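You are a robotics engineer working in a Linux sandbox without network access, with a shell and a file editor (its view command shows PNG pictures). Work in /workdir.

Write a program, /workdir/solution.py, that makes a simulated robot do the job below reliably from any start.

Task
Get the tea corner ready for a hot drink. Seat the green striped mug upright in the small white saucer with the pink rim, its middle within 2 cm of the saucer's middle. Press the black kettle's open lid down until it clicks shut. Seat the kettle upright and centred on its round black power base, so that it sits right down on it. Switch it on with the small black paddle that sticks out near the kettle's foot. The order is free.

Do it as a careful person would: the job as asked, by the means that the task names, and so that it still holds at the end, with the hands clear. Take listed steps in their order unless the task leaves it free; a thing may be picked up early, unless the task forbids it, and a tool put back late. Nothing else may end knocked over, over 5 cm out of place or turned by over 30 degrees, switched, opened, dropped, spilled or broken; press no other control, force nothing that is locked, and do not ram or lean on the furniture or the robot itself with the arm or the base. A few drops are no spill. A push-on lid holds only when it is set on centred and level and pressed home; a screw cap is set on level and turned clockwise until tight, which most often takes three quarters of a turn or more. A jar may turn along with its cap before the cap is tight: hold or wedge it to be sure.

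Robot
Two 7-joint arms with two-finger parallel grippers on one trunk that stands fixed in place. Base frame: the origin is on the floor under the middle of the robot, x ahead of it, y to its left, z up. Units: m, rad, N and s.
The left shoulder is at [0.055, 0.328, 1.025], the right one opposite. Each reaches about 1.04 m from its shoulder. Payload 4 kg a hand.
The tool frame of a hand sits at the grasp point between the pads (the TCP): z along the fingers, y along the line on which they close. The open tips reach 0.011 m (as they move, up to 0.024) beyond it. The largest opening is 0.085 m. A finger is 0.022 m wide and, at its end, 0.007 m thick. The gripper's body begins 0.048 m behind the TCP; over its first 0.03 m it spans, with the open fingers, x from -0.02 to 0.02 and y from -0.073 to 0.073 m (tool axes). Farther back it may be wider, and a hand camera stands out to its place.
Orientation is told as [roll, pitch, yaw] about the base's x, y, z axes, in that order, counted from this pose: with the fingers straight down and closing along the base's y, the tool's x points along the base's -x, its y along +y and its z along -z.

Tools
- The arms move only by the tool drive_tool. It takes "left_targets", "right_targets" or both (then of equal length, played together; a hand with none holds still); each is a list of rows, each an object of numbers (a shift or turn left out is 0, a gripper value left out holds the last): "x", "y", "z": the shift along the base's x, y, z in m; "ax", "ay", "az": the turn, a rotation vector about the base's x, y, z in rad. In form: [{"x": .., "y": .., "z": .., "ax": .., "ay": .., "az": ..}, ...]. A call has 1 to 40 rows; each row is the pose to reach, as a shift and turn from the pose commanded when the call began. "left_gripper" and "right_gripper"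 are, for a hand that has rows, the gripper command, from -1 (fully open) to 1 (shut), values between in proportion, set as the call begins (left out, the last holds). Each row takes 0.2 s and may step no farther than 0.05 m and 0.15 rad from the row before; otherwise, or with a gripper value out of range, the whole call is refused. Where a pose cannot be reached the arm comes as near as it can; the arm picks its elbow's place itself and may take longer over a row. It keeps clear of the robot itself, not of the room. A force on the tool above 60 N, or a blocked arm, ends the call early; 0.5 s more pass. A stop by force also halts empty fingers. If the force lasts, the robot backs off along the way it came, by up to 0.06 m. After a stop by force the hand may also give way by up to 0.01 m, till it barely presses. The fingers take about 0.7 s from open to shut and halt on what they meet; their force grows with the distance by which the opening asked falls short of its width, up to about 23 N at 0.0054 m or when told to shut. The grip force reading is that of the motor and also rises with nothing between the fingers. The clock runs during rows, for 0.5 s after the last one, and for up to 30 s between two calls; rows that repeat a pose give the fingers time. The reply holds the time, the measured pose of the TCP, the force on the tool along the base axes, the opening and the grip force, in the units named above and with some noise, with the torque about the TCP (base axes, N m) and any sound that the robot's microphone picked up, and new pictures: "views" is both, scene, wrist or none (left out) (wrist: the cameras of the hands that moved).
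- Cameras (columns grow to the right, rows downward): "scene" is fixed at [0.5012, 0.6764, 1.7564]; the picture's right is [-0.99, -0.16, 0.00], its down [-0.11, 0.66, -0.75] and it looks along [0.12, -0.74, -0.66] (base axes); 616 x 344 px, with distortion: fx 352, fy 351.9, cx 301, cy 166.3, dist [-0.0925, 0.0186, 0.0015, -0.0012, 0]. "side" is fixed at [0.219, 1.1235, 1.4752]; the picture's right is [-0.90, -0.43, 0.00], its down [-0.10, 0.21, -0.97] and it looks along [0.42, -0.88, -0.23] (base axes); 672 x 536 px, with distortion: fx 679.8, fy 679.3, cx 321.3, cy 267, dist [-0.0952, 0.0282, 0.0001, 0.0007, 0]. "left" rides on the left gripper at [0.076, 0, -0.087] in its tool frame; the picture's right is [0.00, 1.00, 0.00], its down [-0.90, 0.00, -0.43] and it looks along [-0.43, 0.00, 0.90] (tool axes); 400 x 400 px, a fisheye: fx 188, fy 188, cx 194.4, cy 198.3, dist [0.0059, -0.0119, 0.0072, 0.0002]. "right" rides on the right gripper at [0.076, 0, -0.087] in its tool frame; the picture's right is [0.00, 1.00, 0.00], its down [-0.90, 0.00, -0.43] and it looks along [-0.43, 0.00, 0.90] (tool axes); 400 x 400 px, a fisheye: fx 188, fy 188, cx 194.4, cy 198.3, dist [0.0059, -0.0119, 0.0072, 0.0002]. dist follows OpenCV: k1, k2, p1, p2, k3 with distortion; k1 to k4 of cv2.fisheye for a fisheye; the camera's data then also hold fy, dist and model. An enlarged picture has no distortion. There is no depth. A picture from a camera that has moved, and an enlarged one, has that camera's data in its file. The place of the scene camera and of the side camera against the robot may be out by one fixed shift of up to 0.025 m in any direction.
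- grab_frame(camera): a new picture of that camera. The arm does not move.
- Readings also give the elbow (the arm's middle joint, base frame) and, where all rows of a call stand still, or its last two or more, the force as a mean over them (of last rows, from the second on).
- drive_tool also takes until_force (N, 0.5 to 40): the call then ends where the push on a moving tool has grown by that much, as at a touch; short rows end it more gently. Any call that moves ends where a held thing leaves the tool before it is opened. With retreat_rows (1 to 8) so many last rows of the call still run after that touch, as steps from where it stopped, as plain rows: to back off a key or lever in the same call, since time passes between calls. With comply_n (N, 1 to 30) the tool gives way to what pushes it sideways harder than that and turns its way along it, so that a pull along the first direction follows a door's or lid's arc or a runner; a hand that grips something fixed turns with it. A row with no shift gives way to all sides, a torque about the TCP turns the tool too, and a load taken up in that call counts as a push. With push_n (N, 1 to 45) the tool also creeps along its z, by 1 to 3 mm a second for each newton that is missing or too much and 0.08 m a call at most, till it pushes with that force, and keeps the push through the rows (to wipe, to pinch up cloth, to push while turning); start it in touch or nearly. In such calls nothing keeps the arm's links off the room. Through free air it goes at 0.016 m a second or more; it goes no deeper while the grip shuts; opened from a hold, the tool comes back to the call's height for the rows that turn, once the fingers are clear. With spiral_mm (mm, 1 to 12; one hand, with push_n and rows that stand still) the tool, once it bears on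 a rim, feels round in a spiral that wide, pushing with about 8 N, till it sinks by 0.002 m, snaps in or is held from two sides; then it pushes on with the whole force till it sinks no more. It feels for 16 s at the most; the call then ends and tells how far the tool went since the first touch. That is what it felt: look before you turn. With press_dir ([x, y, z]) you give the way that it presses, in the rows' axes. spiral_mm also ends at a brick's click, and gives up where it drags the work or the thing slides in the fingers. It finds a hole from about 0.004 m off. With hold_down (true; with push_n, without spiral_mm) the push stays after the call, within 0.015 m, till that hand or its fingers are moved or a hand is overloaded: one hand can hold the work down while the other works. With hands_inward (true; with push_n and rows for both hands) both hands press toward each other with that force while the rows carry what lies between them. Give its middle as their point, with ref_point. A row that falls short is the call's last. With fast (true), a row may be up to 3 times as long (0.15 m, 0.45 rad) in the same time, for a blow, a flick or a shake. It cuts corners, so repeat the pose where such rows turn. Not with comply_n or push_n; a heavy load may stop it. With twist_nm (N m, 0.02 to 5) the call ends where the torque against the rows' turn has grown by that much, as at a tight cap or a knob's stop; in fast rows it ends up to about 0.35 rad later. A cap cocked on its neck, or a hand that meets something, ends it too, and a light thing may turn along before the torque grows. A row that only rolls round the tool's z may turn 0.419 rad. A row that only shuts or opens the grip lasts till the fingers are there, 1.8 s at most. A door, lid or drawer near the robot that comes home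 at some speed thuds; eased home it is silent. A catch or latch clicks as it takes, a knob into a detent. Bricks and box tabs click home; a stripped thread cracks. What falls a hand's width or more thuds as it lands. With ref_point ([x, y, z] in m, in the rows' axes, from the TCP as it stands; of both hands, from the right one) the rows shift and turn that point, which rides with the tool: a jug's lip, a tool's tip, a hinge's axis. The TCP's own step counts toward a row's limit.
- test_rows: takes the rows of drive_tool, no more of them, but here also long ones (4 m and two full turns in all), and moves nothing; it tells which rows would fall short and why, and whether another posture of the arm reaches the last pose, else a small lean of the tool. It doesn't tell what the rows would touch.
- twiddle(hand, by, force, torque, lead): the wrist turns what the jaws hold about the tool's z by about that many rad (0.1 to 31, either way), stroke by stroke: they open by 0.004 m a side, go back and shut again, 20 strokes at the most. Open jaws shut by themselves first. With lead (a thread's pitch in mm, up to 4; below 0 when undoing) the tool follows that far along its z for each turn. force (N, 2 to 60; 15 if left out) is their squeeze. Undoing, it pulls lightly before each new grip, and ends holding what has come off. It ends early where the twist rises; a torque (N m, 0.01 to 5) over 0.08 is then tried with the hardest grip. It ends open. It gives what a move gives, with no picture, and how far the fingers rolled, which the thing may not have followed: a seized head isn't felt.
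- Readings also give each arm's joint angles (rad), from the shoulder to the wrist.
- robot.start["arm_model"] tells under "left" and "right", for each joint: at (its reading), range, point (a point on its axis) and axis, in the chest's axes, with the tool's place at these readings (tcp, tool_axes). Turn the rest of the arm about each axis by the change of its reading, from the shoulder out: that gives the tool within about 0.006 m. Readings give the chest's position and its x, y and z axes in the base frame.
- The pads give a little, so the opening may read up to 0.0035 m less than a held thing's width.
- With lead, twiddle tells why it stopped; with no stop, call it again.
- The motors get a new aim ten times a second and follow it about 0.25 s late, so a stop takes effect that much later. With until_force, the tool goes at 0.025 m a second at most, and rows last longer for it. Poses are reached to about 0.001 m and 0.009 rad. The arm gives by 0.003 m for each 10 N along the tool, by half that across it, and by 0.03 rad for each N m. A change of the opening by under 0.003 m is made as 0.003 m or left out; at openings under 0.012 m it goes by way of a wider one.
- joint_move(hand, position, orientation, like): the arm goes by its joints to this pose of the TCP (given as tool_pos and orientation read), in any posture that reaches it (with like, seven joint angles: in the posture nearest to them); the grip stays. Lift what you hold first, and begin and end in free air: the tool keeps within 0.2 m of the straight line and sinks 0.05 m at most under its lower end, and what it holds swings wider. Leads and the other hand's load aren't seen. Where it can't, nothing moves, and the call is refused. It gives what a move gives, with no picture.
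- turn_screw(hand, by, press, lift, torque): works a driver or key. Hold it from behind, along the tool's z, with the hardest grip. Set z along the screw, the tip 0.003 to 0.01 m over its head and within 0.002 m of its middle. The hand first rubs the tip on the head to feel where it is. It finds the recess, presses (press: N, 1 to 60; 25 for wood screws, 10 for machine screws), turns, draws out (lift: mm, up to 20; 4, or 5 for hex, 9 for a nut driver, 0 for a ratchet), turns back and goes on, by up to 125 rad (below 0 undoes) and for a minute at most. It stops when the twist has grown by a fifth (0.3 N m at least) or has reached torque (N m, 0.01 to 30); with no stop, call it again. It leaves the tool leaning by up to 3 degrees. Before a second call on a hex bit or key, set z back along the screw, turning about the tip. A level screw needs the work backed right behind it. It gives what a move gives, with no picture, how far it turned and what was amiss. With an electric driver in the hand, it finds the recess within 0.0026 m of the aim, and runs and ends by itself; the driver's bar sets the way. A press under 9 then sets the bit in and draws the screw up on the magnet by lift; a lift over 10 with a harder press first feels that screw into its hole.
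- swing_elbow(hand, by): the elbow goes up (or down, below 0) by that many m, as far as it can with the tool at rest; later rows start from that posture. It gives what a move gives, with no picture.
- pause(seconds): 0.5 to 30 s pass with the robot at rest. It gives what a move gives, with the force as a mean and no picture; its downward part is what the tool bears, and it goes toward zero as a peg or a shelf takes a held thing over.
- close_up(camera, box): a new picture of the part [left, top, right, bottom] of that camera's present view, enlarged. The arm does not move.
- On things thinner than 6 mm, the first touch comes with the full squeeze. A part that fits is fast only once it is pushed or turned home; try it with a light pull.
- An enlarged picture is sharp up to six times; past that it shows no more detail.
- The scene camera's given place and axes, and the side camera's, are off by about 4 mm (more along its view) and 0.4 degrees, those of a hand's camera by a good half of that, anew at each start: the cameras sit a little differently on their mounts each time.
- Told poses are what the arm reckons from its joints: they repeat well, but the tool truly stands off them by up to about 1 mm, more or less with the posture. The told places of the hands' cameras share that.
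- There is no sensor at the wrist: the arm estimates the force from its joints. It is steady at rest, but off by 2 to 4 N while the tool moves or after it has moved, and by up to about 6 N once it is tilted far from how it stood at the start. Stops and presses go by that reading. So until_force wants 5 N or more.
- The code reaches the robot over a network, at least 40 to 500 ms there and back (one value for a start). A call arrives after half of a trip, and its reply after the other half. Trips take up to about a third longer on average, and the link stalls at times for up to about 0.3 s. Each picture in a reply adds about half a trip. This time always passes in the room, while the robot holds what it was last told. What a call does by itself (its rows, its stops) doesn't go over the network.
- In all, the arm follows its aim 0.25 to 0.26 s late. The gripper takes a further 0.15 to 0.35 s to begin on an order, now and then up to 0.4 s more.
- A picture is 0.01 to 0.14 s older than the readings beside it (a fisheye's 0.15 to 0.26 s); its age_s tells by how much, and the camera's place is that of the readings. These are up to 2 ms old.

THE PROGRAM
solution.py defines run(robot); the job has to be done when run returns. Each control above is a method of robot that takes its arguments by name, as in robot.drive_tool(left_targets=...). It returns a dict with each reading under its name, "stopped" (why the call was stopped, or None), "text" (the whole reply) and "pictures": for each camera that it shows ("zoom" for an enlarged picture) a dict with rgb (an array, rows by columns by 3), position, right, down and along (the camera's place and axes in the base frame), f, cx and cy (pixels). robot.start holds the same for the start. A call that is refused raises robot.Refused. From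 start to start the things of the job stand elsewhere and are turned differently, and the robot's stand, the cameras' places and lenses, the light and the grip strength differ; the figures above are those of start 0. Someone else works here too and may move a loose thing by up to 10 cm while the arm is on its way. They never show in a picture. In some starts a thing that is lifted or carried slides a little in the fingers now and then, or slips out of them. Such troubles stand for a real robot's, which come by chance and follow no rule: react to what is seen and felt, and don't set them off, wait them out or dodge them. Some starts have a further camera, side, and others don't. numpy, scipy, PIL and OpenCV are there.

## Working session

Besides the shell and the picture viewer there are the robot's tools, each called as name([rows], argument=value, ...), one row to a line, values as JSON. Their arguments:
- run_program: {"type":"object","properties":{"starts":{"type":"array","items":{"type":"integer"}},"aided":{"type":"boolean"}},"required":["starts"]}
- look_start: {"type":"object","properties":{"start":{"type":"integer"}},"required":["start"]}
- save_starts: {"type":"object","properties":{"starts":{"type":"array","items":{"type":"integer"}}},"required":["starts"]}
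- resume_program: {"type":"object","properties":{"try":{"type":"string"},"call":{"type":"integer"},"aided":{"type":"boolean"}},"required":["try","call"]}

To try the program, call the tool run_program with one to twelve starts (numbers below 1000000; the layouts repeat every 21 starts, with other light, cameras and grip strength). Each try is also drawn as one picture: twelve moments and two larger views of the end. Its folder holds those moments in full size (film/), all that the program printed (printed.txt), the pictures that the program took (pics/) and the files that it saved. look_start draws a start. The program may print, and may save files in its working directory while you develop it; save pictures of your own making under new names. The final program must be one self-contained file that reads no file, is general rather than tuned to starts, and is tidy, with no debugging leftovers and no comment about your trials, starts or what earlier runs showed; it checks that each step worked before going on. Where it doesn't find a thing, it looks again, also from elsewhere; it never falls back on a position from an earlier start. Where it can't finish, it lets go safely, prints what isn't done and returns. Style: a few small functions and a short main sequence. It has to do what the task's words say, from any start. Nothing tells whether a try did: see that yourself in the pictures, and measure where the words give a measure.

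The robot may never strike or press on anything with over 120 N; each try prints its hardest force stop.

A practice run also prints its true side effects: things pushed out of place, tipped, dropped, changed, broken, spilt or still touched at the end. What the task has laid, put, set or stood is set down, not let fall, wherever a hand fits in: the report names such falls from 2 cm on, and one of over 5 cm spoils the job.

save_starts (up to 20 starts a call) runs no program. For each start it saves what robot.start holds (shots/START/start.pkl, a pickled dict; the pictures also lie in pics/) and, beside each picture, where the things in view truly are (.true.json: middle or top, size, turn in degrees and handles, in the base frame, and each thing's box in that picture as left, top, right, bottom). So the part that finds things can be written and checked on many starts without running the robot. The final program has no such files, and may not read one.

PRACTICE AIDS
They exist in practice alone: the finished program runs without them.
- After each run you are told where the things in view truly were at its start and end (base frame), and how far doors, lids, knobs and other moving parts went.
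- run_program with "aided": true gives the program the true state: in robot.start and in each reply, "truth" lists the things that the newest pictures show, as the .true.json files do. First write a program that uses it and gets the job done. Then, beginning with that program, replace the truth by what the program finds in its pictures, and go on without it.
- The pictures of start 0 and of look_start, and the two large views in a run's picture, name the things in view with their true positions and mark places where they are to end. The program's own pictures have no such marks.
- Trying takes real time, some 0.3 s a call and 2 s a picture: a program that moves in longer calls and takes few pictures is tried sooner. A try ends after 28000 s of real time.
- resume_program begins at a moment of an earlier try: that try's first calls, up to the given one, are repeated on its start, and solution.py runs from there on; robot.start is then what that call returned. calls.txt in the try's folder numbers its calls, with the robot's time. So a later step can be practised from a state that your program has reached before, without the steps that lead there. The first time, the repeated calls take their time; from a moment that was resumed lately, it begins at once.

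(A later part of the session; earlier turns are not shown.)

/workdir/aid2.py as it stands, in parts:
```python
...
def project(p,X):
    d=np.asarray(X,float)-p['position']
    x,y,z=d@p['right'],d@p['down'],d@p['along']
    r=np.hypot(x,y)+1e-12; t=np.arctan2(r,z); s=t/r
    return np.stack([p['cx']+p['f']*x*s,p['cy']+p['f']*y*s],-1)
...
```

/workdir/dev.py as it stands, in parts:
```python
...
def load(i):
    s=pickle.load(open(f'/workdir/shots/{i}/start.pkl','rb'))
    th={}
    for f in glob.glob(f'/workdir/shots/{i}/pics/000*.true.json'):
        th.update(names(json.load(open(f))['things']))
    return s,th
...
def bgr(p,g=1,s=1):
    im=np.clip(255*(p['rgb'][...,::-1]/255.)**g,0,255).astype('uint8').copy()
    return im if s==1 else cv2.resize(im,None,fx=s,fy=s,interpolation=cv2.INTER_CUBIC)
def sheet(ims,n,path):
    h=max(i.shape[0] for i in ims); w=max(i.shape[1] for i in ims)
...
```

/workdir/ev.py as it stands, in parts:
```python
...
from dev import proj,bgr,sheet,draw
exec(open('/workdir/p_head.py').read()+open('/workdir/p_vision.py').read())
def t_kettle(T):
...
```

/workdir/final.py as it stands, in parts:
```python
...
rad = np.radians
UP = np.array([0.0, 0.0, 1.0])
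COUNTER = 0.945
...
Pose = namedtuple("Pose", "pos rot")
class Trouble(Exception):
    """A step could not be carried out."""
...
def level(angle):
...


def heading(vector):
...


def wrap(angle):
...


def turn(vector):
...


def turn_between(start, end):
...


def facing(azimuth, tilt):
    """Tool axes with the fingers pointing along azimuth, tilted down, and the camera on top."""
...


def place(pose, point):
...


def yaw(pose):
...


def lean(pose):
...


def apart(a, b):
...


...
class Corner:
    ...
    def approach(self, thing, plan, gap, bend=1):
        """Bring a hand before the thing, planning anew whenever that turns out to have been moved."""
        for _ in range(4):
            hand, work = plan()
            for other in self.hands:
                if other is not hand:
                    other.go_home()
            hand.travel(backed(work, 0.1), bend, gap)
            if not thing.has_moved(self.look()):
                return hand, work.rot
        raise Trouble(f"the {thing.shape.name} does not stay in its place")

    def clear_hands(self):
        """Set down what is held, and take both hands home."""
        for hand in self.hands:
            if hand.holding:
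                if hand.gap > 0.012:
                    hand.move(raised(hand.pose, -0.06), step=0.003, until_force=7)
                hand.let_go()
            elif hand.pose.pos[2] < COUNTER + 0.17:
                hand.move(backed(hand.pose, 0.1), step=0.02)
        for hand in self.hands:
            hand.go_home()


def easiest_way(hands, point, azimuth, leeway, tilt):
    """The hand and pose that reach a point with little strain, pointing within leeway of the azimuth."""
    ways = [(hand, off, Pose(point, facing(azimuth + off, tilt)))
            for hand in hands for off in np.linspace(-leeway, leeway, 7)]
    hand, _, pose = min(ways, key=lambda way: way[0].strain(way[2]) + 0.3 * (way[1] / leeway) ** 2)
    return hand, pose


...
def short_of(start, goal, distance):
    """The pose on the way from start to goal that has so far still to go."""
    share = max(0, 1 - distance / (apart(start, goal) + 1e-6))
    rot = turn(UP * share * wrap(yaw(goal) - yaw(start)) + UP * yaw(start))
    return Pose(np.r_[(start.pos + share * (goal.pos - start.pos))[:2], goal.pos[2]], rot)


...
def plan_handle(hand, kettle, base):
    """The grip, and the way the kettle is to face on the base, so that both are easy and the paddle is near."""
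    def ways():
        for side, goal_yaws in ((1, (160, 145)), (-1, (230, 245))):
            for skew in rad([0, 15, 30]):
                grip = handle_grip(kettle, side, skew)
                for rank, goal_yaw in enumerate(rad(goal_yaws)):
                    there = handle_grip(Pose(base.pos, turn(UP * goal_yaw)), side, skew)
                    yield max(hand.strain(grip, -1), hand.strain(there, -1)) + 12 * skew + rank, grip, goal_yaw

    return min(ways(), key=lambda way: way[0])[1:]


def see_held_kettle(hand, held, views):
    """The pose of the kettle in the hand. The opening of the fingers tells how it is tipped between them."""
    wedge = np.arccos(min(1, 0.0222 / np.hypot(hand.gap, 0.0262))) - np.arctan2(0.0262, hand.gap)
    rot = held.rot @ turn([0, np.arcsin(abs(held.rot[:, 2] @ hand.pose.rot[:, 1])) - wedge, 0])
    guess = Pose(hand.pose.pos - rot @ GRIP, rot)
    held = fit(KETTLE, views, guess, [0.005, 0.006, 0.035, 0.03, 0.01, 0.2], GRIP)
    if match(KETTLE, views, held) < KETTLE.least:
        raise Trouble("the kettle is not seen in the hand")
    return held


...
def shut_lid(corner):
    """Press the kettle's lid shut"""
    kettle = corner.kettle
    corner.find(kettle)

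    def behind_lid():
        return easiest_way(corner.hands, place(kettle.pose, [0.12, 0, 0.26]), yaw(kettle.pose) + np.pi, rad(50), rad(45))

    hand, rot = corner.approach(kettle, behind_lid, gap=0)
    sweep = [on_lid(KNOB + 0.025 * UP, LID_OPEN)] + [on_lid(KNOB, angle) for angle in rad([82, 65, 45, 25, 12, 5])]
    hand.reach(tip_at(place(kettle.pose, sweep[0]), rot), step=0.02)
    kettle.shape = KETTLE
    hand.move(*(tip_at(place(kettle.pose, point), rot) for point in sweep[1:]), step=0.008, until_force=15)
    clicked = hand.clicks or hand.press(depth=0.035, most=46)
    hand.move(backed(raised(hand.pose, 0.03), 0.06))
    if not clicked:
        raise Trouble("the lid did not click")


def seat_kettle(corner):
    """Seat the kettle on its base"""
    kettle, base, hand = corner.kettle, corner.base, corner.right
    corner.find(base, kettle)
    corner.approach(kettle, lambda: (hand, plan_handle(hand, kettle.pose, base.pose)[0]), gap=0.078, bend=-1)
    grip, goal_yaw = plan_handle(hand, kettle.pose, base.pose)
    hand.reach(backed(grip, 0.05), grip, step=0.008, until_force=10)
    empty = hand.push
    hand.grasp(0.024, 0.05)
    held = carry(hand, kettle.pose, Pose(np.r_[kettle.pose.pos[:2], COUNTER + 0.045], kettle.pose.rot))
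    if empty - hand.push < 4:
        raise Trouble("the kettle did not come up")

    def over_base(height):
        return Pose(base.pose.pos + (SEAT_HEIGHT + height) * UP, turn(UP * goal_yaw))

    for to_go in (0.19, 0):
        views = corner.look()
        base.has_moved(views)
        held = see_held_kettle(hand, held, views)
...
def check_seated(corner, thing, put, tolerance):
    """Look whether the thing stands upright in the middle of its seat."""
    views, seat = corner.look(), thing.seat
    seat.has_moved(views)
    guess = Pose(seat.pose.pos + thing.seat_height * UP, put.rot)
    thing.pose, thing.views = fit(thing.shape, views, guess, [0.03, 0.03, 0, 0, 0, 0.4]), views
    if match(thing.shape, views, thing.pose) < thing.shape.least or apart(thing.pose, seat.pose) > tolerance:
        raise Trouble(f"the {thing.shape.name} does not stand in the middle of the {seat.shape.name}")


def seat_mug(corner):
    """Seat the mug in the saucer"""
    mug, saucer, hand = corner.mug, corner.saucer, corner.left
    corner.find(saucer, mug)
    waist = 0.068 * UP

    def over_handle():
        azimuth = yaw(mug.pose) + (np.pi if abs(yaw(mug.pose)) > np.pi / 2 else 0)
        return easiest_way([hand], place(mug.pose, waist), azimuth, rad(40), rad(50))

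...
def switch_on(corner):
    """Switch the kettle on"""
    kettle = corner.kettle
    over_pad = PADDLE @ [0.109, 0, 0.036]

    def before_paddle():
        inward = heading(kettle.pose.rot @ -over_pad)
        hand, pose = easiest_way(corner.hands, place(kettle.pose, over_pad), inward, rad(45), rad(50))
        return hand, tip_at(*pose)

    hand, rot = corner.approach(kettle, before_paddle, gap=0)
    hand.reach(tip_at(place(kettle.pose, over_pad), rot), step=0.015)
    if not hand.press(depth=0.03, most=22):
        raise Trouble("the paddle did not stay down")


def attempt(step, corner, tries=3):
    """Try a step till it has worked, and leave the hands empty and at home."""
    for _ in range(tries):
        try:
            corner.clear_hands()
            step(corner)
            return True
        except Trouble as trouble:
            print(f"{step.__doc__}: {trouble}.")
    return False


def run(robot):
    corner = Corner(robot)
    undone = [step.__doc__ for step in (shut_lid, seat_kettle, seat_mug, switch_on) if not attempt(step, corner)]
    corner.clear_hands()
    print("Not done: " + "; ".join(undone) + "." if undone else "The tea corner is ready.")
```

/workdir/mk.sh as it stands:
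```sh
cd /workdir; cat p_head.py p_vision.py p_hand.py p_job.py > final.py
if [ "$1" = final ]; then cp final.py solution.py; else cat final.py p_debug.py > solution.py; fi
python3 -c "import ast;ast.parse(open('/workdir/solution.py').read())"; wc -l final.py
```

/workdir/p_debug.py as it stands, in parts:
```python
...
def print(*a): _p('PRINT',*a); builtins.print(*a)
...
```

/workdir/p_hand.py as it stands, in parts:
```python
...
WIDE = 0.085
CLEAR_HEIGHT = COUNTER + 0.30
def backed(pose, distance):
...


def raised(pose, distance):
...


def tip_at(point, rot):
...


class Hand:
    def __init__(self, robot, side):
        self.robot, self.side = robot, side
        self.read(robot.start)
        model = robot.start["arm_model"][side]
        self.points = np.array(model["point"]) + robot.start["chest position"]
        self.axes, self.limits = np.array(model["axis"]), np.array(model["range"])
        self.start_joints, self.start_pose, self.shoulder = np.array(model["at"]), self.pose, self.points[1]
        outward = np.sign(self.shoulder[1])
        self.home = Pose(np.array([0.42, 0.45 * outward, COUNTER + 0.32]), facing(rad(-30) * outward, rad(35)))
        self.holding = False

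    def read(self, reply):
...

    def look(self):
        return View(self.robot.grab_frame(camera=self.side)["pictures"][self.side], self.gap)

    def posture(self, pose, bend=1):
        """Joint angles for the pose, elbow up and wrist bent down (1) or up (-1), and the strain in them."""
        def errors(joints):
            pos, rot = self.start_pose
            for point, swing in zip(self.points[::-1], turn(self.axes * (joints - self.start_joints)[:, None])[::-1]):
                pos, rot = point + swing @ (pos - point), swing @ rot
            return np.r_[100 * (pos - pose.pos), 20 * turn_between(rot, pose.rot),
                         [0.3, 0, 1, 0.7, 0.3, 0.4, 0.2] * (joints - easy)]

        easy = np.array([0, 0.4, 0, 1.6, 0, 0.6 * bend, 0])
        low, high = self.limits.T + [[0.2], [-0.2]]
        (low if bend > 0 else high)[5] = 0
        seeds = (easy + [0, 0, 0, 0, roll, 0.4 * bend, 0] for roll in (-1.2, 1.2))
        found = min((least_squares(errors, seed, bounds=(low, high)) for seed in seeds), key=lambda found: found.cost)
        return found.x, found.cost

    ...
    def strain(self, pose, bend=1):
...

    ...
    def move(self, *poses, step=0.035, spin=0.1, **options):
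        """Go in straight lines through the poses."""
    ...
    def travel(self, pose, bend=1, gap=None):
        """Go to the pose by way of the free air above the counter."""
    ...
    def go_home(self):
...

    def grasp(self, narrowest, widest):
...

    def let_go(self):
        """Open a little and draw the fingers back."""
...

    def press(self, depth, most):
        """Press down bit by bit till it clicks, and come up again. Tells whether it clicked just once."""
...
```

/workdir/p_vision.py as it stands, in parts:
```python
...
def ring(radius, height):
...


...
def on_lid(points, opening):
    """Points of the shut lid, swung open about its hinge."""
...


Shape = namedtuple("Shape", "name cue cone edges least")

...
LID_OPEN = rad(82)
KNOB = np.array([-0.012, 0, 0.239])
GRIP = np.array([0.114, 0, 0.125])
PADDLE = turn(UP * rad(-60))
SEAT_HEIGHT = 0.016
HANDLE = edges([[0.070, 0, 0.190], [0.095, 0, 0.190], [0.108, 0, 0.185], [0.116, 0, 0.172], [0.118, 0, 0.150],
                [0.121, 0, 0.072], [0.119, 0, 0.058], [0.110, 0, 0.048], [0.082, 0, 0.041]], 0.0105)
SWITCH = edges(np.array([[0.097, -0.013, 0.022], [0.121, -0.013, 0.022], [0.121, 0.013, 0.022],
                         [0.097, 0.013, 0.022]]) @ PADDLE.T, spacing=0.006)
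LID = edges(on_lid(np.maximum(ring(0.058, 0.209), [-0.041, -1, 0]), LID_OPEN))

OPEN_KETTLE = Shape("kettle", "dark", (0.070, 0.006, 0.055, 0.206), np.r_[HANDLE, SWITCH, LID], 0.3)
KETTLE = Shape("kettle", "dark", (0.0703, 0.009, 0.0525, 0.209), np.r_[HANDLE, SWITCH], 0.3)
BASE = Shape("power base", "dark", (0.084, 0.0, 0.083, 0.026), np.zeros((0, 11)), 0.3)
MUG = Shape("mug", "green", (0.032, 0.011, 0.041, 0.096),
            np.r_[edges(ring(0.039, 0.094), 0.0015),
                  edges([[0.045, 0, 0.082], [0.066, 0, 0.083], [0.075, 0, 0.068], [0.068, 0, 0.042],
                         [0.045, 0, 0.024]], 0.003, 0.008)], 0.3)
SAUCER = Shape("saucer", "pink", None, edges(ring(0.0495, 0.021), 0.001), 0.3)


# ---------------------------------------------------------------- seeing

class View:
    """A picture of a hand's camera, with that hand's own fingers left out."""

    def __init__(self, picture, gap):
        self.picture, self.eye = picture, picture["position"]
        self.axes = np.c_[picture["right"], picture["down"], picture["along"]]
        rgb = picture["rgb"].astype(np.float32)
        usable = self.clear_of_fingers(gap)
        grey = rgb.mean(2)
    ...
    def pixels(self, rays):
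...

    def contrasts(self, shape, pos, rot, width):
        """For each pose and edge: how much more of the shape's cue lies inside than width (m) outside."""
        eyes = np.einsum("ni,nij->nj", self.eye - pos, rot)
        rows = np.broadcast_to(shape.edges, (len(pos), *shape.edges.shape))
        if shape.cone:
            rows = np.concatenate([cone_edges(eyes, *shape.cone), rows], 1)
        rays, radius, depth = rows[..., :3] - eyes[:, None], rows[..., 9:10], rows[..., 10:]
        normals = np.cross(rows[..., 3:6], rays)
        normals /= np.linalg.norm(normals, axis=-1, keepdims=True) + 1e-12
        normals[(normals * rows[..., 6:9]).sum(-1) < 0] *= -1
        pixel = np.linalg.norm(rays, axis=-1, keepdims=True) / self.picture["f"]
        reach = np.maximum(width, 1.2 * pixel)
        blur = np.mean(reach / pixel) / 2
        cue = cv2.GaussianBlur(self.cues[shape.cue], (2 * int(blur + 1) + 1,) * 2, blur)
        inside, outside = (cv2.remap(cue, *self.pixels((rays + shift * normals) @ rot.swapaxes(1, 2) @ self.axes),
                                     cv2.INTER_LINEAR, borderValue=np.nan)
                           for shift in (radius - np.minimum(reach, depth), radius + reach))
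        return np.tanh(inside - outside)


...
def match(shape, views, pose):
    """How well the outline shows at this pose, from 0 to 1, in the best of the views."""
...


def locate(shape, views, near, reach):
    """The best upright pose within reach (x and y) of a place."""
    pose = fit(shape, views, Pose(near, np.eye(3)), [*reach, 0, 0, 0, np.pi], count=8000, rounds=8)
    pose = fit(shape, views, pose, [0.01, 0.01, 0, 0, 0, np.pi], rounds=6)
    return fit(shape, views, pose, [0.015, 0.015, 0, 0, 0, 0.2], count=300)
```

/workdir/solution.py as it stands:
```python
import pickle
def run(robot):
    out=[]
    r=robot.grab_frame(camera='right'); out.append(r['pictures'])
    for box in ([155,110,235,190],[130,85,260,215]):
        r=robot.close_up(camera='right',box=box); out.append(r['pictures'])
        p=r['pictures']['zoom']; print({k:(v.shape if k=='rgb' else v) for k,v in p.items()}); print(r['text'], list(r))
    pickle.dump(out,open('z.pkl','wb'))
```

resume_program(try="011_start17", call=112, aided=true)

```text
start 17: the program ran to its end; ended at 296 s after 3 calls; force stops 0; side effects: green mug is still touched; picture: runs/012_start17/film.png
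truly, at the start (base frame, m): green mug middle [0.759, 0.39, 0.993], turned 180.0 degrees; rose saucer middle [0.815, -0.026, 0.955], turned 0.0 degrees; kettle lid middle [0.628, -0.004, 1.209], turned to 81.9 degrees (shut 0.0, open 82.0); kettle middle [0.627, -0.026, 1.047], turned 87.0 degrees; kettle base top [0.731, -0.381, 0.962], turned -64.0 degrees; kettle switch middle [0.721, -0.007, 0.967], turned to -0.0 degrees (shut 0.0, open 14.0); kettle base middle [0.731, -0.381, 0.956], turned 6.0 degrees
truly, at the end (base frame, m): green mug middle [0.801, -0.021, 1.018], turned 176.0 degrees; rose saucer middle [0.815, -0.026, 0.955], turned 0.0 degrees; kettle lid middle [0.727, -0.376, 1.17], turned to -0.0 degrees (shut 0.0, open 82.0); kettle middle [0.702, -0.368, 1.063], turned 162.0 degrees; kettle base top [0.731, -0.381, 0.962], turned -64.0 degrees; kettle switch middle [0.707, -0.272, 0.983], turned to 0.0 degrees (shut 0.0, open 14.0); pull-out table middle [0.756, 0.02, 0.902], slid to 0.0 (shut 0.0, open 0.34); coffee jar middle [0.98, -0.125, 1.04], turned 145.0 degrees; biscuit tin lid middle [0.98, 0.1, 1.076], turned 180.0 degrees; lid middle [0.98, -0.125, 1.118], turned 145.0 degrees; biscuit tin middle [0.98, 0.1, 1.004], turned -180.0 degrees; box of green tea middle [0.955, -0.235, 0.971], turned -100.0 degrees; steel tray middle [0.985, -0.245, 0.955], turned 180.0 degrees; tea box lid middle [0.983, -0.36, 1.063], turned to -0.0 degrees (shut 0.0, open 92.0); wooden tea box middle [0.985, -0.36, 1.003], turned 180.0 degrees; odds drawer middle [0.688, 0.18, 0.755], slid to 0.0 (shut 0.0, open 0.35)
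truly, parts that move: kettle lid turns from 0 (shut) to 82 (open) degrees: 81.9 at the start, -0 to 81.9 on the way, -0 at the end; kettle switch turns from 0 (shut) to 14 (open) degrees: -0 at the start, -0 to -0 on the way, 0 at the end; pull-out table slides from 0 (shut) to 340 (open) mm: 0 at the start, 0 to 0 on the way, 0 at the end; odds drawer slides from 0 (shut) to 350 (open) mm: 0 at the start, 0 to 0 on the way, 0 at the end; egg cup drawer slides from 0 (shut) to 350 (open) mm: 0 at the start, 0 to 0 on the way, 0 at the end; tea box lid turns from 0 (shut) to 92 (open) degrees: -0 at the start, -0 to -0 on the way, -0 at the end; left microwave door turns from 0 (shut) to 100 (open) degrees: 0 at the start, 0 to 0 on the way, 0 at the end; bread bin lid turns from 0 (shut) to 78 (open) degrees: -0 at the start, -0 to -0 on the way, -0 at the end
{'position': array([ 0.5211, -0.2401,  1.3572]), 'right': array([ 0.5968, -0.8024,  0.001 ]), 'down': array([-0.6955, -0.518 , -0.4978]), 'along': array([ 0.4   ,  0.2964, -0.8672]), 'f': 847.8, 'cx': 196.7, 'cy': 437.3, 'age_s': 0.178, 'rgb': (400, 400, 3)}
4.51 times; it has an f, cx and cy of its own ['stopped', 'text', '4.51 times; it has an f, cx and cy of its own', 'truth', 'pictures']
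{'position': array([ 0.5211, -0.24  ,  1.3572]), 'right': array([ 0.5969, -0.8024,  0.001 ]), 'down': array([-0.6955, -0.5181, -0.4979]), 'along': array([ 0.4   ,  0.2964, -0.8672]), 'f': 482.9, 'cx': 197.9, 'cy': 351.9, 'age_s': 0.197, 'rgb': (400, 400, 3)}
2.57 times; it has an f, cx and cy of its own ['stopped', 'text', '2.57 times; it has an f, cx and cy of its own', 'truth', 'pictures']
```

```bash
cd /workdir; python3 -c "
from dev import *
o=pickle.load(open('runs/012_start17/z.pkl','rb'))
sheet([bgr(list(p.values())[0],1,1) for p in o],3,'v/a.png')"; cat runs/012_start17/printed.txt | head -3
```

```text
{'position': array([ 0.5211, -0.2401,  1.3572]), 'right': array([ 0.5968, -0.8024,  0.001 ]), 'down': array([-0.6955, -0.518 , -0.4978]), 'along': array([ 0.4   ,  0.2964, -0.8672]), 'f': 847.8, 'cx': 196.7, 'cy': 437.3, 'age_s': 0.178, 'rgb': (400, 400, 3)}
4.51 times; it has an f, cx and cy of its own ['stopped', 'text', '4.51 times; it has an f, cx and cy of its own', 'truth', 'pictures']
{'position': array([ 0.5211, -0.24  ,  1.3572]), 'right': array([ 0.5969, -0.8024,  0.001 ]), 'down': array([-0.6955, -0.5181, -0.4979]), 'along': array([ 0.4   ,  0.2964, -0.8672]), 'f': 482.9, 'cx': 197.9, 'cy': 351.9, 'age_s': 0.197, 'rgb': (400, 400, 3)}
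```

View /workdir/v/a.png

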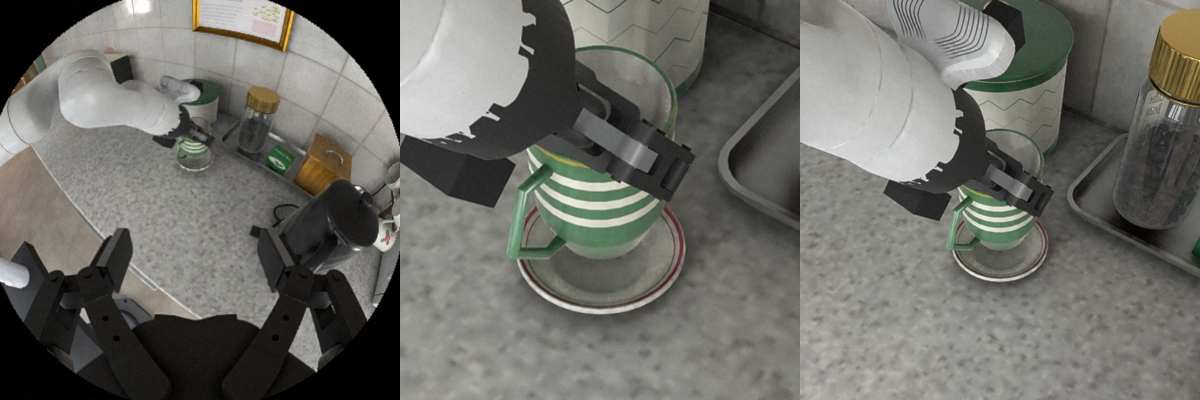

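```bash
cd /workdir; mkdir -p old1; cp p_*.py old1/
python3 - <<'EOF'
import re
v=open('p_vision.py').read()
a=v.index('Shape = namedtuple'); 
v=v.replace('Shape = namedtuple("Shape", "name cue cone edges least")','Shape = namedtuple("Shape", "name cue cone edges middle size")')
v=v.replace('np.r_[HANDLE, SWITCH, LID], 0.3)','np.r_[HANDLE, SWITCH, LID], 0.16, 0.2)')
v=v.replace('np.r_[HANDLE, SWITCH], 0.3)','np.r_[HANDLE, SWITCH], 0.11, 0.18)')
v=v.replace('np.zeros((0, 11)), 0.3)','np.zeros((0, 11)), 0.01, 0.12)')
v=v.replace('0.003, 0.008)], 0.3)','0.003, 0.008)], 0.05, 0.11)')
v=v.replace('0.001), 0.3)','0.001), 0.02, 0.09)')
a=v.index('class View:'); b=v.index('    def contrasts(')
v=v[:a]+'''def project(picture, rays):
    """Columns and rows of rays given in the camera's axes."""
    x, y, z = np.moveaxis(rays, -1, 0)
    scale = 1 / np.maximum(z, 1e-3)
    if "dist" in picture:
        aside = np.hypot(x, y) + 1e-9
        angle = np.arctan2(aside, z)
        scale = angle * np.polyval([*picture["dist"][::-1], 1], angle ** 2) / aside
    return (np.float32(picture["cx"] + picture["f"] * x * scale),
            np.float32(picture["cy"] + picture.get("fy", picture["f"]) * y * scale))


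def camera_pose(picture):
    return Pose(picture["position"], np.c_[picture["right"], picture["down"], picture["along"]])


class View:
    """A picture of a hand's camera, without that hand's fingers and without the cover, a shape and its pose."""

    def __init__(self, picture, hand, cover=None):
        self.picture, (self.eye, self.axes) = picture, camera_pose(picture)
        rgb = picture["rgb"].astype(np.float32)
        usable = self.clear_of_fingers(hand) & (self.clear_of(*cover) if cover else True)
        grey = rgb.mean(2)
        usual = np.percentile(grey[usable] if usable.any() else grey, 60) + 1
        green = (rgb[..., 1] - rgb[..., 0]) / (grey + 0.3 * usual)
        cues = {"dark": -np.minimum(grey / usual, 1) / 0.3, "green": green / 0.07, "pink": -green / 0.04}
        self.cues = {name: np.float32(np.where(usable, cue, np.nan)) for name, cue in cues.items()}

    def clear_of_fingers(self, hand):
        rows, columns = np.indices(self.picture["rgb"].shape[:2])
        flat = np.stack([columns - self.picture["cx"], rows - self.picture["cy"]], -1) / self.picture["f"]
        off = np.linalg.norm(flat, axis=-1) + 1e-9
        angle = off if "dist" in self.picture else np.arctan(off)
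        rays = np.dstack([flat, off / np.tan(angle)]) @ self.axes.T @ hand.pose.rot
        clear = angle < 1.06
        for below_camera in (0.063, 0.076, 0.089):
            way = below_camera / np.maximum(-rays[..., 0], 1e-6)
            behind_tips, aside = 0.114 - 0.15 * hand.gap - way * rays[..., 2], abs(way * rays[..., 1]) - hand.gap / 2
            finger = (behind_tips > 0) & (aside > -0.003 - np.maximum(behind_tips - 0.035, 0) * 0.5)
            clear &= ~(finger & (aside < 0.014 + 0.9 * behind_tips) | (behind_tips > 0.06))
        return clear

    def clear_of(self, shape, pose):
        r0, z0, r1, z1 = shape.cone
        body = np.r_[ring(r0 + 0.003, z0 - 0.005), ring(r1 + 0.003, z1)] @ pose.rot.T + pose.pos
        hull = cv2.convexHull(np.int32(project(self.picture, (body - self.eye) @ self.axes)).T.clip(-9999, 9999))
        return cv2.fillConvexPoly(np.ones(self.picture["rgb"].shape[:2], np.uint8), hull, 0) > 0

'''+v[b:]
v=v.replace('''        inside, outside = (cv2.remap(cue, *self.pixels((rays + shift * normals) @ rot.swapaxes(1, 2) @ self.axes),
                                     cv2.INTER_LINEAR, borderValue=np.nan)''','''        to_camera = rot.swapaxes(1, 2) @ self.axes
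        inside, outside = (cv2.remap(cue, *project(self.picture, (rays + shift * normals) @ to_camera),
                                     cv2.INTER_LINEAR, borderValue=np.nan)''')
v=v.replace('''def locate(shape, views, near, reach):''','''def locate(shape, views, near, reach):''')
open('p_vision.py','w').write(v)

h=open('p_hand.py').read()
a=h.index('    def look(self):'); b=h.index('    def posture(')
h=h[:a]+'''    def look(self, shape=None, pose=None, cover=None):
        """A view from the hand, enlarged around the shape at the pose if that is in sight and not close by."""
        if shape:
            ray = (pose.pos + shape.middle * UP - place(self.pose, self.mount.pos)) @ self.pose.rot @ self.mount.rot
            distance, middle = np.linalg.norm(ray), np.array(project(self.lens, ray))
            if distance > 2 * shape.size and ray[2] > 0.55 * distance:
                half = self.lens["f"] * shape.size / distance
                box = np.r_[middle - half, middle + half].clip(0, len(self.lens["rgb"])).astype(int).tolist()
                return View(self.robot.close_up(camera=self.side, box=box)["pictures"]["zoom"], self, cover)
        return View(self.robot.grab_frame(camera=self.side)["pictures"][self.side], self, cover)

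'''+h[b:]
h=h.replace('''        outward = np.sign(self.shoulder[1])
''','''        self.lens = robot.start["pictures"][side]
        eye, axes = camera_pose(self.lens)
        self.mount = Pose((eye - self.pose.pos) @ self.pose.rot, self.pose.rot.T @ axes)
        outward = np.sign(self.shoulder[1])
''')
open('p_hand.py','w').write(h)
EOF
python3 -c "
import pickle
s=pickle.load(open('/workdir/shots/0/start.pkl','rb')); print({k:(v.shape if k=='rgb' else v) for k,v in s['pictures']['left'].items()})"
```

```text
{'position': array([0.2984, 0.3352, 1.2161]), 'right': array([0.0027, 1.    , 0.0013]), 'down': array([ 0.9016, -0.0029,  0.4326]), 'along': array([ 4.326e-01,  1.000e-04, -9.016e-01]), 'f': 188.0, 'cx': 194.4, 'cy': 198.3, 'fy': 188.0, 'dist': array([ 0.0059, -0.0119,  0.0072,  0.0002]), 'model': 'fisheye', 'age_s': 0.186, 'rgb': (400, 400, 3)}
```

```bash
cd /workdir; cat > p_job.py <<'EOF'


# ---------------------------------------------------------------- keeping track of the things

class Thing:
    """A thing's shape, where it is thought to be, and the seat that it belongs on."""

    def __init__(self, shape, seat=None, seat_height=0.0):
        self.shape, self.seat, self.seat_height = shape, seat, seat_height
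        self.pose = self.guest = None
        if seat:
            seat.guest = self

    def footing(self, pose):
        """The place under the pose where the thing would stand: on the counter or on its seat."""
        seated = self.seat and self.seat.pose and apart(pose, self.seat.pose) < 0.06
        return np.r_[pose.pos[:2], COUNTER + (self.seat_height if seated else 0)]


class Corner:
    """The two hands and the four things."""

    def __init__(self, robot):
        self.left, self.right = self.hands = Hand(robot, "left"), Hand(robot, "right")
        self.base, self.saucer = Thing(BASE), Thing(SAUCER)
        self.kettle, self.mug = Thing(OPEN_KETTLE, self.base, SEAT_HEIGHT), Thing(MUG, self.saucer, 0.007)

    def look(self, thing, pose=None):
        """Both hands' views, enlarged around the pose if there is one, without what may cover the thing."""
        cover = (thing.guest.shape, thing.guest.pose) if thing.guest and thing.guest.pose else None
        return [hand.look(thing.shape, pose, cover) for hand in self.hands]

    def spot(self, thing, anywhere=False):
        """Look for the thing near its last place, or anywhere on the counter. Tells whether it was seen."""
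        near, reach = ([0.7, 0, COUNTER], (0.25, 0.62)) if anywhere else (thing.footing(thing.pose), (0.12, 0.12))
        guesses, best = [locate(thing.shape, self.look(thing), np.array(near), reach)], CLEARLY_SEEN
        if thing.pose and apart(thing.pose, guesses[0]) > 0.02:
            guesses.append(thing.pose)
        for guess in guesses:
            views = self.look(thing, guess)
            pose = locate(thing.shape, views, thing.footing(guess), (0.03, 0.03), count=2000)
            quality = match(thing.shape, views, pose)
            if quality > best:
                thing.pose, best = pose, quality
        return best > CLEARLY_SEEN

    def find(self, thing):
        """Search the whole counter for the thing, from one lookout after another."""
        if self.spot(thing, anywhere=True):
            return
        for hand, y in ((self.left, 0.18), (self.right, -0.18), (self.left, 0.42), (self.right, -0.42)):
            hand.travel(Pose(np.array([0.5, y, COUNTER + 0.36]), facing(0, rad(42))))
            seen = self.spot(thing, anywhere=True)
            hand.go_home()
            if seen:
                return
        raise Trouble(f"the {thing.shape.name} can't be found")

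    def approach(self, thing, plan, gap, bend=1):
        """Bring a hand before the thing, planning anew whenever that turns out to stand otherwise."""
        for _ in range(4):
            planned, (hand, work) = thing.pose, plan()
            for other in self.hands:
                if other is not hand:
                    other.go_home()
            hand.travel(backed(work, 0.1), bend, gap)
            if not self.spot(thing):
                raise Trouble(f"the {thing.shape.name} is out of sight")
            if apart(planned, thing.pose) < 0.02 and abs(wrap(yaw(planned) - yaw(thing.pose))) < rad(15):
                return hand, work.rot
        raise Trouble(f"the {thing.shape.name} does not stay in its place")

    def check_seated(self, thing, tolerance):
        """Look whether the thing stands upright in the middle of its seat."""
        if not (self.spot(thing) and self.spot(thing.seat) and apart(thing.pose, thing.seat.pose) < tolerance):
            raise Trouble(f"the {thing.shape.name} does not stand in the middle of the {thing.seat.shape.name}")

    def clear_hands(self):
        """Set down what is held, and take both hands home."""
        for hand in self.hands:
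            if hand.holding:
                if hand.gap > 0.012:
                    hand.move(raised(hand.pose, -0.06), step=0.003, until_force=7)
                hand.let_go()
            elif hand.pose.pos[2] < COUNTER + 0.17:
                hand.move(backed(hand.pose, 0.1), step=0.02)
        for hand in self.hands:
            hand.go_home()


def easiest_way(hands, point, azimuth, leeway, tilt):
    """The hand and pose that reach a point with little strain, pointing within leeway of the azimuth."""
    ways = [(hand, off, Pose(point, facing(azimuth + off, tilt)))
            for hand in hands for off in np.linspace(-leeway, leeway, 7)]
    hand, _, pose = min(ways, key=lambda way: way[0].strain(way[2]) + 0.3 * (way[1] / leeway) ** 2)
    return hand, pose


def carry(hand, thing, goal):
    """Bring the held thing to the goal."""
    start, swing = thing.pose, turn_between(thing.pose.rot, goal.rot)
    hand.reach(*(Pose(start.pos + t * (goal.pos - start.pos) + turn(t * swing) @ (hand.pose.pos - start.pos),
                      turn(t * swing) @ hand.pose.rot) for t in np.linspace(0.2, 1, 5)), step=0.016, spin=0.05)
    thing.pose = goal


def hovering(pose, height, angle):
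    """Upright at a height over the counter, above the pose, and turned to the angle."""
    return Pose(np.r_[pose.pos[:2], COUNTER + height], turn(UP * angle))


def short_of(start, goal, distance):
    """The pose on the way from start to goal that has so far still to go."""
    share = max(0, 1 - distance / (apart(start, goal) + 1e-6))
    rot = turn(UP * share * wrap(yaw(goal) - yaw(start)) + UP * yaw(start))
    return Pose(np.r_[(start.pos + share * (goal.pos - start.pos))[:2], goal.pos[2]], rot)


# ---------------------------------------------------------------- the kettle's handle
# The fingers come from the side, rolled so that one wedges the handle from within, a little higher,
# and the other from without: the full kettle then can't swing forward between them.

WEDGE = rad(33)


def handle_grip(kettle, side, skew):
    rot = facing(yaw(kettle) - side * (np.pi / 2 + skew), rad(12)) @ turn([0, 0, -side * WEDGE])
    return Pose(place(kettle, GRIP), rot)


def plan_handle(hand, kettle, base):
    """The grip, and the way the kettle is to face on the base, so that both are easy and the paddle is near."""
    def ways():
        for side, goal_yaws in ((1, (160, 145)), (-1, (230, 245))):
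            for skew in rad([0, 15, 30]):
                grip = handle_grip(kettle, side, skew)
                for rank, goal_yaw in enumerate(rad(goal_yaws)):
                    there = handle_grip(Pose(base.pos, turn(UP * goal_yaw)), side, skew)
                    yield max(hand.strain(grip, -1), hand.strain(there, -1)) + 12 * skew + rank, grip, goal_yaw

    return min(ways(), key=lambda way: way[0])[1:]


def see_held_kettle(corner, hand):
    """Look how the kettle hangs in the hand. The opening of the fingers tells how it is tipped between them."""
    kettle = corner.kettle
    wedge = np.arccos(min(1, 0.0222 / np.hypot(hand.gap, 0.0262))) - np.arctan2(0.0262, hand.gap)
    rot = kettle.pose.rot @ turn([0, np.arcsin(abs(kettle.pose.rot[:, 2] @ hand.pose.rot[:, 1])) - wedge, 0])
    views = corner.look(kettle, kettle.pose)
    kettle.pose = fit(KETTLE, views, Pose(hand.pose.pos - rot @ GRIP, rot), [0.005, 0.006, 0.035, 0.03, 0.01, 0.2], GRIP)
    if match(KETTLE, views, kettle.pose) < CLEARLY_SEEN:
        raise Trouble("the kettle is not seen in the hand")


# ---------------------------------------------------------------- the steps

def shut_lid(corner):
    """Press the kettle's lid shut"""
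    kettle = corner.kettle
    corner.find(kettle)

    def behind_lid():
        return easiest_way(corner.hands, place(kettle.pose, [0.12, 0, 0.26]), yaw(kettle.pose) + np.pi, rad(50), rad(45))

    hand, rot = corner.approach(kettle, behind_lid, gap=0)
    sweep = [on_lid(KNOB + 0.025 * UP, LID_OPEN)] + [on_lid(KNOB, angle) for angle in rad([82, 65, 45, 25, 12, 5])]
    hand.reach(tip_at(place(kettle.pose, sweep[0]), rot), step=0.02)
    kettle.shape = KETTLE
    hand.move(*(tip_at(place(kettle.pose, point), rot) for point in sweep[1:]), step=0.008, until_force=15)
    clicked = hand.clicks or hand.press(depth=0.035, most=46)
    hand.move(backed(raised(hand.pose, 0.03), 0.06))
    if not clicked:
        raise Trouble("the lid did not click")


def seat_kettle(corner):
    """Seat the kettle on its base"""
    kettle, base, hand = corner.kettle, corner.base, corner.right
    corner.find(kettle)
    corner.find(base)
    corner.approach(kettle, lambda: (hand, plan_handle(hand, kettle.pose, base.pose)[0]), gap=0.078, bend=-1)
    grip, goal_yaw = plan_handle(hand, kettle.pose, base.pose)
    hand.reach(backed(grip, 0.05), grip, step=0.008, until_force=10)
    empty = hand.push
    hand.grasp(0.024, 0.05)
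    carry(hand, kettle, hovering(kettle.pose, 0.045, yaw(kettle.pose)))
    if empty - hand.push < 4:
        raise Trouble("the kettle did not come up")
    for to_go in (0.19, 0):
        see_held_kettle(corner, hand)
        carry(hand, kettle, short_of(kettle.pose, hovering(base.pose, 0.045, goal_yaw), to_go))
    corner.left.travel(Pose(base.pose.pos + 0.3 * level(rad(110)) + 0.22 * UP, facing(rad(-70), rad(18))))
    for _ in range(5):
        see_held_kettle(corner, hand)
        if not corner.spot(base):
            carry(hand, kettle, hovering(kettle.pose, 0.12, goal_yaw))
            continue
        low = apart(kettle.pose, base.pose) < 0.02 and lean(kettle.pose) < rad(6)
        there = apart(kettle.pose, base.pose) < 0.004 and kettle.pose.pos[2] < COUNTER + 0.036
        carry(hand, kettle, hovering(base.pose, 0.029 if low else 0.045, goal_yaw))
        if there:
            break
    hand.move(raised(hand.pose, -0.03), step=0.002, until_force=10)
    hand.let_go()
    corner.check_seated(kettle, 0.008)


def seat_mug(corner):
    """Seat the mug in the saucer"""
    mug, saucer, hand = corner.mug, corner.saucer, corner.left
    corner.find(mug)
    corner.find(saucer)
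    waist = 0.068 * UP

    def over_handle():
        azimuth = yaw(mug.pose) + (np.pi if abs(yaw(mug.pose)) > np.pi / 2 else 0)
        return easiest_way([hand], place(mug.pose, waist), azimuth, rad(40), rad(50))

    _, rot = corner.approach(mug, over_handle, gap=WIDE)
    grip, angle = Pose(place(mug.pose, waist), rot), yaw(mug.pose)
    hand.reach(backed(grip, 0.06), grip, step=0.008, until_force=8)
    hand.grasp(0.066, 0.083)
    carry(hand, mug, hovering(mug.pose, 0.037, angle))
    carry(hand, mug, short_of(mug.pose, hovering(saucer.pose, 0.037, angle), 0.13))
    watch = np.array([max(0.42, saucer.pose.pos[0] - 0.27), saucer.pose.pos[1] - 0.2, CLEAR_HEIGHT])
    corner.right.travel(Pose(watch, facing(heading(saucer.pose.pos - watch), rad(35))))
    for _ in range(4):
        mug.pose = fit(MUG, corner.look(mug, mug.pose), mug.pose, [0.015, 0.006, 0.025, 0.05, 0.2, 0.1], waist)
        if not corner.spot(saucer):
            raise Trouble("the saucer is out of sight")
        there = apart(mug.pose, saucer.pose) < 0.005
        carry(hand, mug, hovering(saucer.pose, 0.037, angle))
        if there:
            break
    hand.move(raised(hand.pose, -0.045), step=0.003, until_force=6)
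    hand.let_go()
    corner.check_seated(mug, 0.012)


def switch_on(corner):
    """Switch the kettle on"""
    kettle = corner.kettle
    over_pad = PADDLE @ [0.109, 0, 0.036]

    def before_paddle():
        inward = heading(kettle.pose.rot @ -over_pad)
        hand, pose = easiest_way(corner.hands, place(kettle.pose, over_pad), inward, rad(45), rad(50))
        return hand, tip_at(*pose)

    hand, rot = corner.approach(kettle, before_paddle, gap=0)
    hand.reach(tip_at(place(kettle.pose, over_pad), rot), step=0.015)
    if not hand.press(depth=0.03, most=22):
        raise Trouble("the paddle did not stay down")


def attempt(step, corner, tries=3):
    """Try a step till it has worked, and leave the hands empty and at home."""
    for _ in range(tries):
        try:
            corner.clear_hands()
            step(corner)
            return True
        except Trouble as trouble:
            print(f"{step.__doc__}: {trouble}.")
    return False


def run(robot):
    corner = Corner(robot)
    undone = [step.__doc__ for step in (shut_lid, seat_kettle, seat_mug, switch_on) if not attempt(step, corner)]
    corner.clear_hands()
    print("Not done: " + "; ".join(undone) + "." if undone else "The tea corner is ready.")
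EOF
python3 - <<'EOF'
h=open('/workdir/p_hand.py').read()
h=h.replace("def look(self, shape=None, pose=None, cover=None):","def look(self, shape, pose, cover):").replace("        if shape:\n","        if pose:\n")
open('/workdir/p_hand.py','w').write(h)
v=open('/workdir/p_vision.py').read()
v=v.replace("def locate(shape, views, near, reach):","def locate(shape, views, near, reach, count=8000):").replace("count=8000, rounds=8","count=count, rounds=8")
v=v.replace("# ---------------------------------------------------------------- seeing\n","# ---------------------------------------------------------------- seeing\n\nCLEARLY_SEEN = 0.33\n\n")
open('/workdir/p_vision.py','w').write(v)
EOF
cat > p_debug.py <<'EOF'


# ======================= development logging only
import pickle, builtins, traceback, time
_OUT=open('log.txt','w'); _LOG=[]; _T={}; _now=[0]; _last={}
np.set_printoptions(suppress=True,linewidth=200)
def _p(*a): builtins.print('%.0f'%_now[0],*a,file=_OUT,flush=True)
def print(*a): _p('PRINT',*a); builtins.print(*a)
def _truth(name):
    T=_T
    try:
        if name=='kettle':
            k=T['kettle']; A=[[.029,0,.1025],[.116,0,.119]]; B=[k['centre'],k['handles'][0]]
            if k['tilt']<1:
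                R=turn(UP*rad(k['yaw'])); return Pose(np.array(k['centre'])-R@A[0]+.0005*UP,R)
            A=np.array(A+[[.0592,0,.209],[.0339,-.0591,.022]]); B=np.array(B+[T['kettle lid']['pivot'],T['kettle switch']['pivot']])
            R=Rotation.align_vectors(B-B.mean(0),A-A.mean(0))[0].as_matrix(); return Pose(B.mean(0)-R@A.mean(0),R)
        if name=='power base': return Pose(np.r_[T['kettle base_top']['top'][:2],COUNTER],np.eye(3))
        if name=='mug':
            m=T['green mug']; a=rad(m['yaw']); return Pose(np.array(m['centre'])-.0205*level(a)-.048*UP,turn(UP*a))
        if name=='saucer': return Pose(np.r_[T['rose saucer']['centre'][:2],COUNTER],np.eye(3))
    except KeyError: return None
def _err(shape,pose,views):
    t=_truth(shape.name); s='%s %s yaw %.0f lean %.1f m %s'%(shape.name,pose.pos.round(3),np.degrees(yaw(pose)),np.degrees(lean(pose)),' '.join('%.2f%s'%(_match(shape,[v],pose),'' if 'dist' in v.picture else 'z') for v in views))
    if t is None: return s
    s+=' ERR %s'%((pose.pos-t.pos)*1000).round(0)
    s+=(' %s'%np.degrees(turn_between(t.rot,pose.rot)).round(0) if shape.name in('kettle','mug') else '')
    return s+(' tilt %.0f'%_T['green mug']['tilt'] if shape.name=='mug' else '')
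def _steps(): return '/'.join(f.name for f in traceback.extract_stack() if f.name in('shut_lid','seat_kettle','seat_mug','switch_on','check_seated','approach','find','spot','see_held_kettle','see_held_mug','check_all'))
class _Robot:
    def __init__(s,r): s._r=r; s.start=r.start; s.Refused=r.Refused; s.n=0
    def __getattr__(s,name):
        def call(**kw):
            try: r=getattr(s._r,name)(**kw)
            except s._r.Refused as e: _p('REFUSED',name,kw if name=='close_up' else '',str(e)[:300]); raise
            s.n+=1; _now[0]=r.get('t',_now[0]); _last['n']=s.n
            if r.get('truth'): _T.update({t['name']+('_top' if 'top' in t else ''):t for t in r['truth']})
            if name in('drive_tool','joint_move'):
                side=kw.get('hand') or ('left' if 'left_targets' in kw else 'right')
                other=[l[:170] for l in r['text'].split('\n') if l and not l.startswith(('left_','right_','chest','t:','right joints','left joints'))]
                fr=[f.name for f in traceback.extract_stack() if f.name not in('call','drive','move','reach','<lambda>')][-1]
                _p('#%d'%s.n,side[0],name[0],fr,np.round(r[side+'_tool_pos'],3),'F',np.round(r[side+'_ft_force'],0),'gap %.4f'%r[side+'_finger_gap'],'q',np.round(r[side+'_joint angles'],1),other or '')
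            return r
        return call
_match=match
def _wrap():
    global locate,fit,attempt
    lo,f0,at,lk,cs=locate,fit,attempt,Corner.look,Corner.check_seated
    def look(s,thing,pose=None):
        views=lk(s,thing,pose); g=thing.guest
        _LOG.append(dict(tag=_steps(),name=thing.shape.name,open=thing.shape is OPEN_KETTLE,at=pose and tuple(pose),pics=[v.picture for v in views],hands=[(tuple(h.pose),h.gap) for h in s.hands],
                         cover=tuple(g.pose) if g and g.pose else None,truth=dict(_T),n=_last['n'],t=_now[0]))
        return views
    def locate(shape,views,near,reach,**k):
        p=lo(shape,views,near,reach,**k); _p('  V',_steps().split('/',1)[-1],'wide' if reach[0]>.1 else 'near','#%d'%_last['n'],_err(shape,p,views)); return p
    def fit(shape,views,guess,spread,*a,**k):
        p=f0(shape,views,guess,spread,*a,**k)
        if spread[2]>0: _p('  V held','#%d'%_last['n'],_err(shape,p,views))
        return p
    def check_seated(c,thing,*a):
        try: cs(c,thing,*a)
        finally:
            t,u=_truth(thing.shape.name),_truth(thing.seat.shape.name)
            _p('  SEATED',thing.shape.name,'off %.1f'%(1000*apart(thing.pose,thing.seat.pose)),'TRUE off %.1f z %.1f lean %.1f'%(1000*apart(t,u),1000*(t.pos[2]-COUNTER),np.degrees(lean(t))) if t and u else '')
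    def attempt(step,*a,**k):
        _p('STEP',step.__name__); return at(step,*a,**k)
    Corner.look,Corner.check_seated=look,check_seated
_wrap(); _run=run
def run(robot):
    if robot.start.get('truth'): _T.update({t['name']+('_top' if 'top' in t else ''):t for t in robot.start['truth']})
    try: _run(_Robot(robot))
    finally: pickle.dump(_LOG,open('log.pkl','wb'))
EOF
sh mk.sh; df -h /workdir | tail -1
```

```text
649 final.py
/dev/vda        252G  2.2G   79G   3% /
```

run_program(starts=[21,38], aided=true)

```text
start 21: the program ran to its end; ended at 288 s after 170 calls; force stops 0; side effects: none; picture: runs/013_start21/film.png
truly, at the start (base frame, m): green mug middle [0.757, 0.305, 0.993], turned 180.0 degrees; rose saucer middle [0.761, 0.11, 0.955], turned 78.0 degrees; kettle lid middle [0.634, -0.06, 1.209], turned to 81.9 degrees (shut 0.0, open 82.0); kettle middle [0.657, -0.063, 1.047], turned 170.0 degrees; kettle base top [0.682, -0.449, 0.962], turned 103.0 degrees; kettle switch middle [0.648, 0.033, 0.967], turned to -0.0 degrees (shut 0.0, open 14.0); kettle base middle [0.682, -0.449, 0.956], turned 173.0 degrees
truly, at the end (base frame, m): green mug middle [0.744, 0.102, 1.0], turned -155.0 degrees; rose saucer middle [0.761, 0.11, 0.955], turned 78.0 degrees; kettle lid middle [0.677, -0.445, 1.17], turned to -0.0 degrees (shut 0.0, open 82.0); kettle middle [0.653, -0.436, 1.063], turned 158.0 degrees; kettle base top [0.682, -0.449, 0.962], turned 103.0 degrees; kettle switch middle [0.665, -0.341, 0.974], turned to 14.0 degrees (shut 0.0, open 14.0); kettle base middle [0.682, -0.449, 0.956], turned 173.0 degrees
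truly, parts that move: kettle lid turns from 0 (shut) to 82 (open) degrees: 81.9 at the start, -0 to 81.9 on the way, -0 at the end; kettle switch turns from 0 (shut) to 14 (open) degrees: -0 at the start, -0 to 14 on the way, 14 at the end; pull-out table slides from 0 (shut) to 340 (open) mm: 0 at the start, 0 to 0 on the way, 0 at the end; strip lamp switch turns from 0 (shut) to 18 (open) degrees: 0 at the start, 0 to 0 on the way, 0 at the end; egg cup drawer slides from 0 (shut) to 350 (open) mm: 0 at the start, 0 to 0 on the way, 0 at the end; odds drawer slides from 0 (shut) to 350 (open) mm: 0 at the start, 0 to 0 on the way, 0 at the end; tea box lid turns from 0 (shut) to 92 (open) degrees: -0 at the start, -0 to -0 on the way, -0 at the end; left microwave door turns from 0 (shut) to 100 (open) degrees: 0 at the start, 0 to 0 on the way, 0 at the end
The tea corner is ready.

start 38: the program ran to its end; ended at 372 s after 222 calls; force stops 0; side effects: none; picture: runs/013_start38/film.png
truly, at the start (base frame, m): green mug middle [0.759, 0.39, 0.993], turned 180.0 degrees; rose saucer middle [0.815, -0.026, 0.955], turned 0.0 degrees; kettle lid middle [0.628, -0.004, 1.209], turned to 81.9 degrees (shut 0.0, open 82.0); kettle middle [0.627, -0.026, 1.047], turned 87.0 degrees; kettle base top [0.731, -0.381, 0.962], turned -64.0 degrees; kettle switch middle [0.721, -0.007, 0.967], turned to -0.0 degrees (shut 0.0, open 14.0); kettle base middle [0.731, -0.381, 0.956], turned 6.0 degrees
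truly, at the end (base frame, m): green mug middle [0.802, -0.02, 1.0], turned 159.0 degrees; rose saucer middle [0.815, -0.027, 0.955], turned -1.0 degrees; kettle lid middle [0.725, -0.379, 1.17], turned to -0.0 degrees (shut 0.0, open 82.0); kettle middle [0.702, -0.369, 1.063], turned 160.0 degrees; kettle base top [0.731, -0.381, 0.962], turned -64.0 degrees; kettle switch middle [0.71, -0.275, 0.974], turned to 14.0 degrees (shut 0.0, open 14.0); kettle base middle [0.731, -0.381, 0.956], turned 6.0 degrees
truly, parts that move: kettle lid turns from 0 (shut) to 82 (open) degrees: 81.9 at the start, -0 to 81.9 on the way, -0 at the end; kettle switch turns from 0 (shut) to 14 (open) degrees: -0 at the start, -0 to 14 on the way, 14 at the end; pull-out table slides from 0 (shut) to 340 (open) mm: 0 at the start, 0 to 0 on the way, 0 at the end; strip lamp switch turns from 0 (shut) to 18 (open) degrees: 0 at the start, 0 to 0 on the way, 0 at the end; odds drawer slides from 0 (shut) to 350 (open) mm: 0 at the start, 0 to 0 on the way, 0 at the end; egg cup drawer slides from 0 (shut) to 350 (open) mm: 0 at the start, 0 to 0 on the way, 0 at the end; tea box lid turns from 0 (shut) to 92 (open) degrees: -0 at the start, -0 to -0 on the way, -0 at the end; left microwave door turns from 0 (shut) to 100 (open) degrees: 0 at the start, 0 to 0 on the way, 0 at the end
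Seat the mug in the saucer: the left hand was held up (out of reach).
The tea corner is ready.
```

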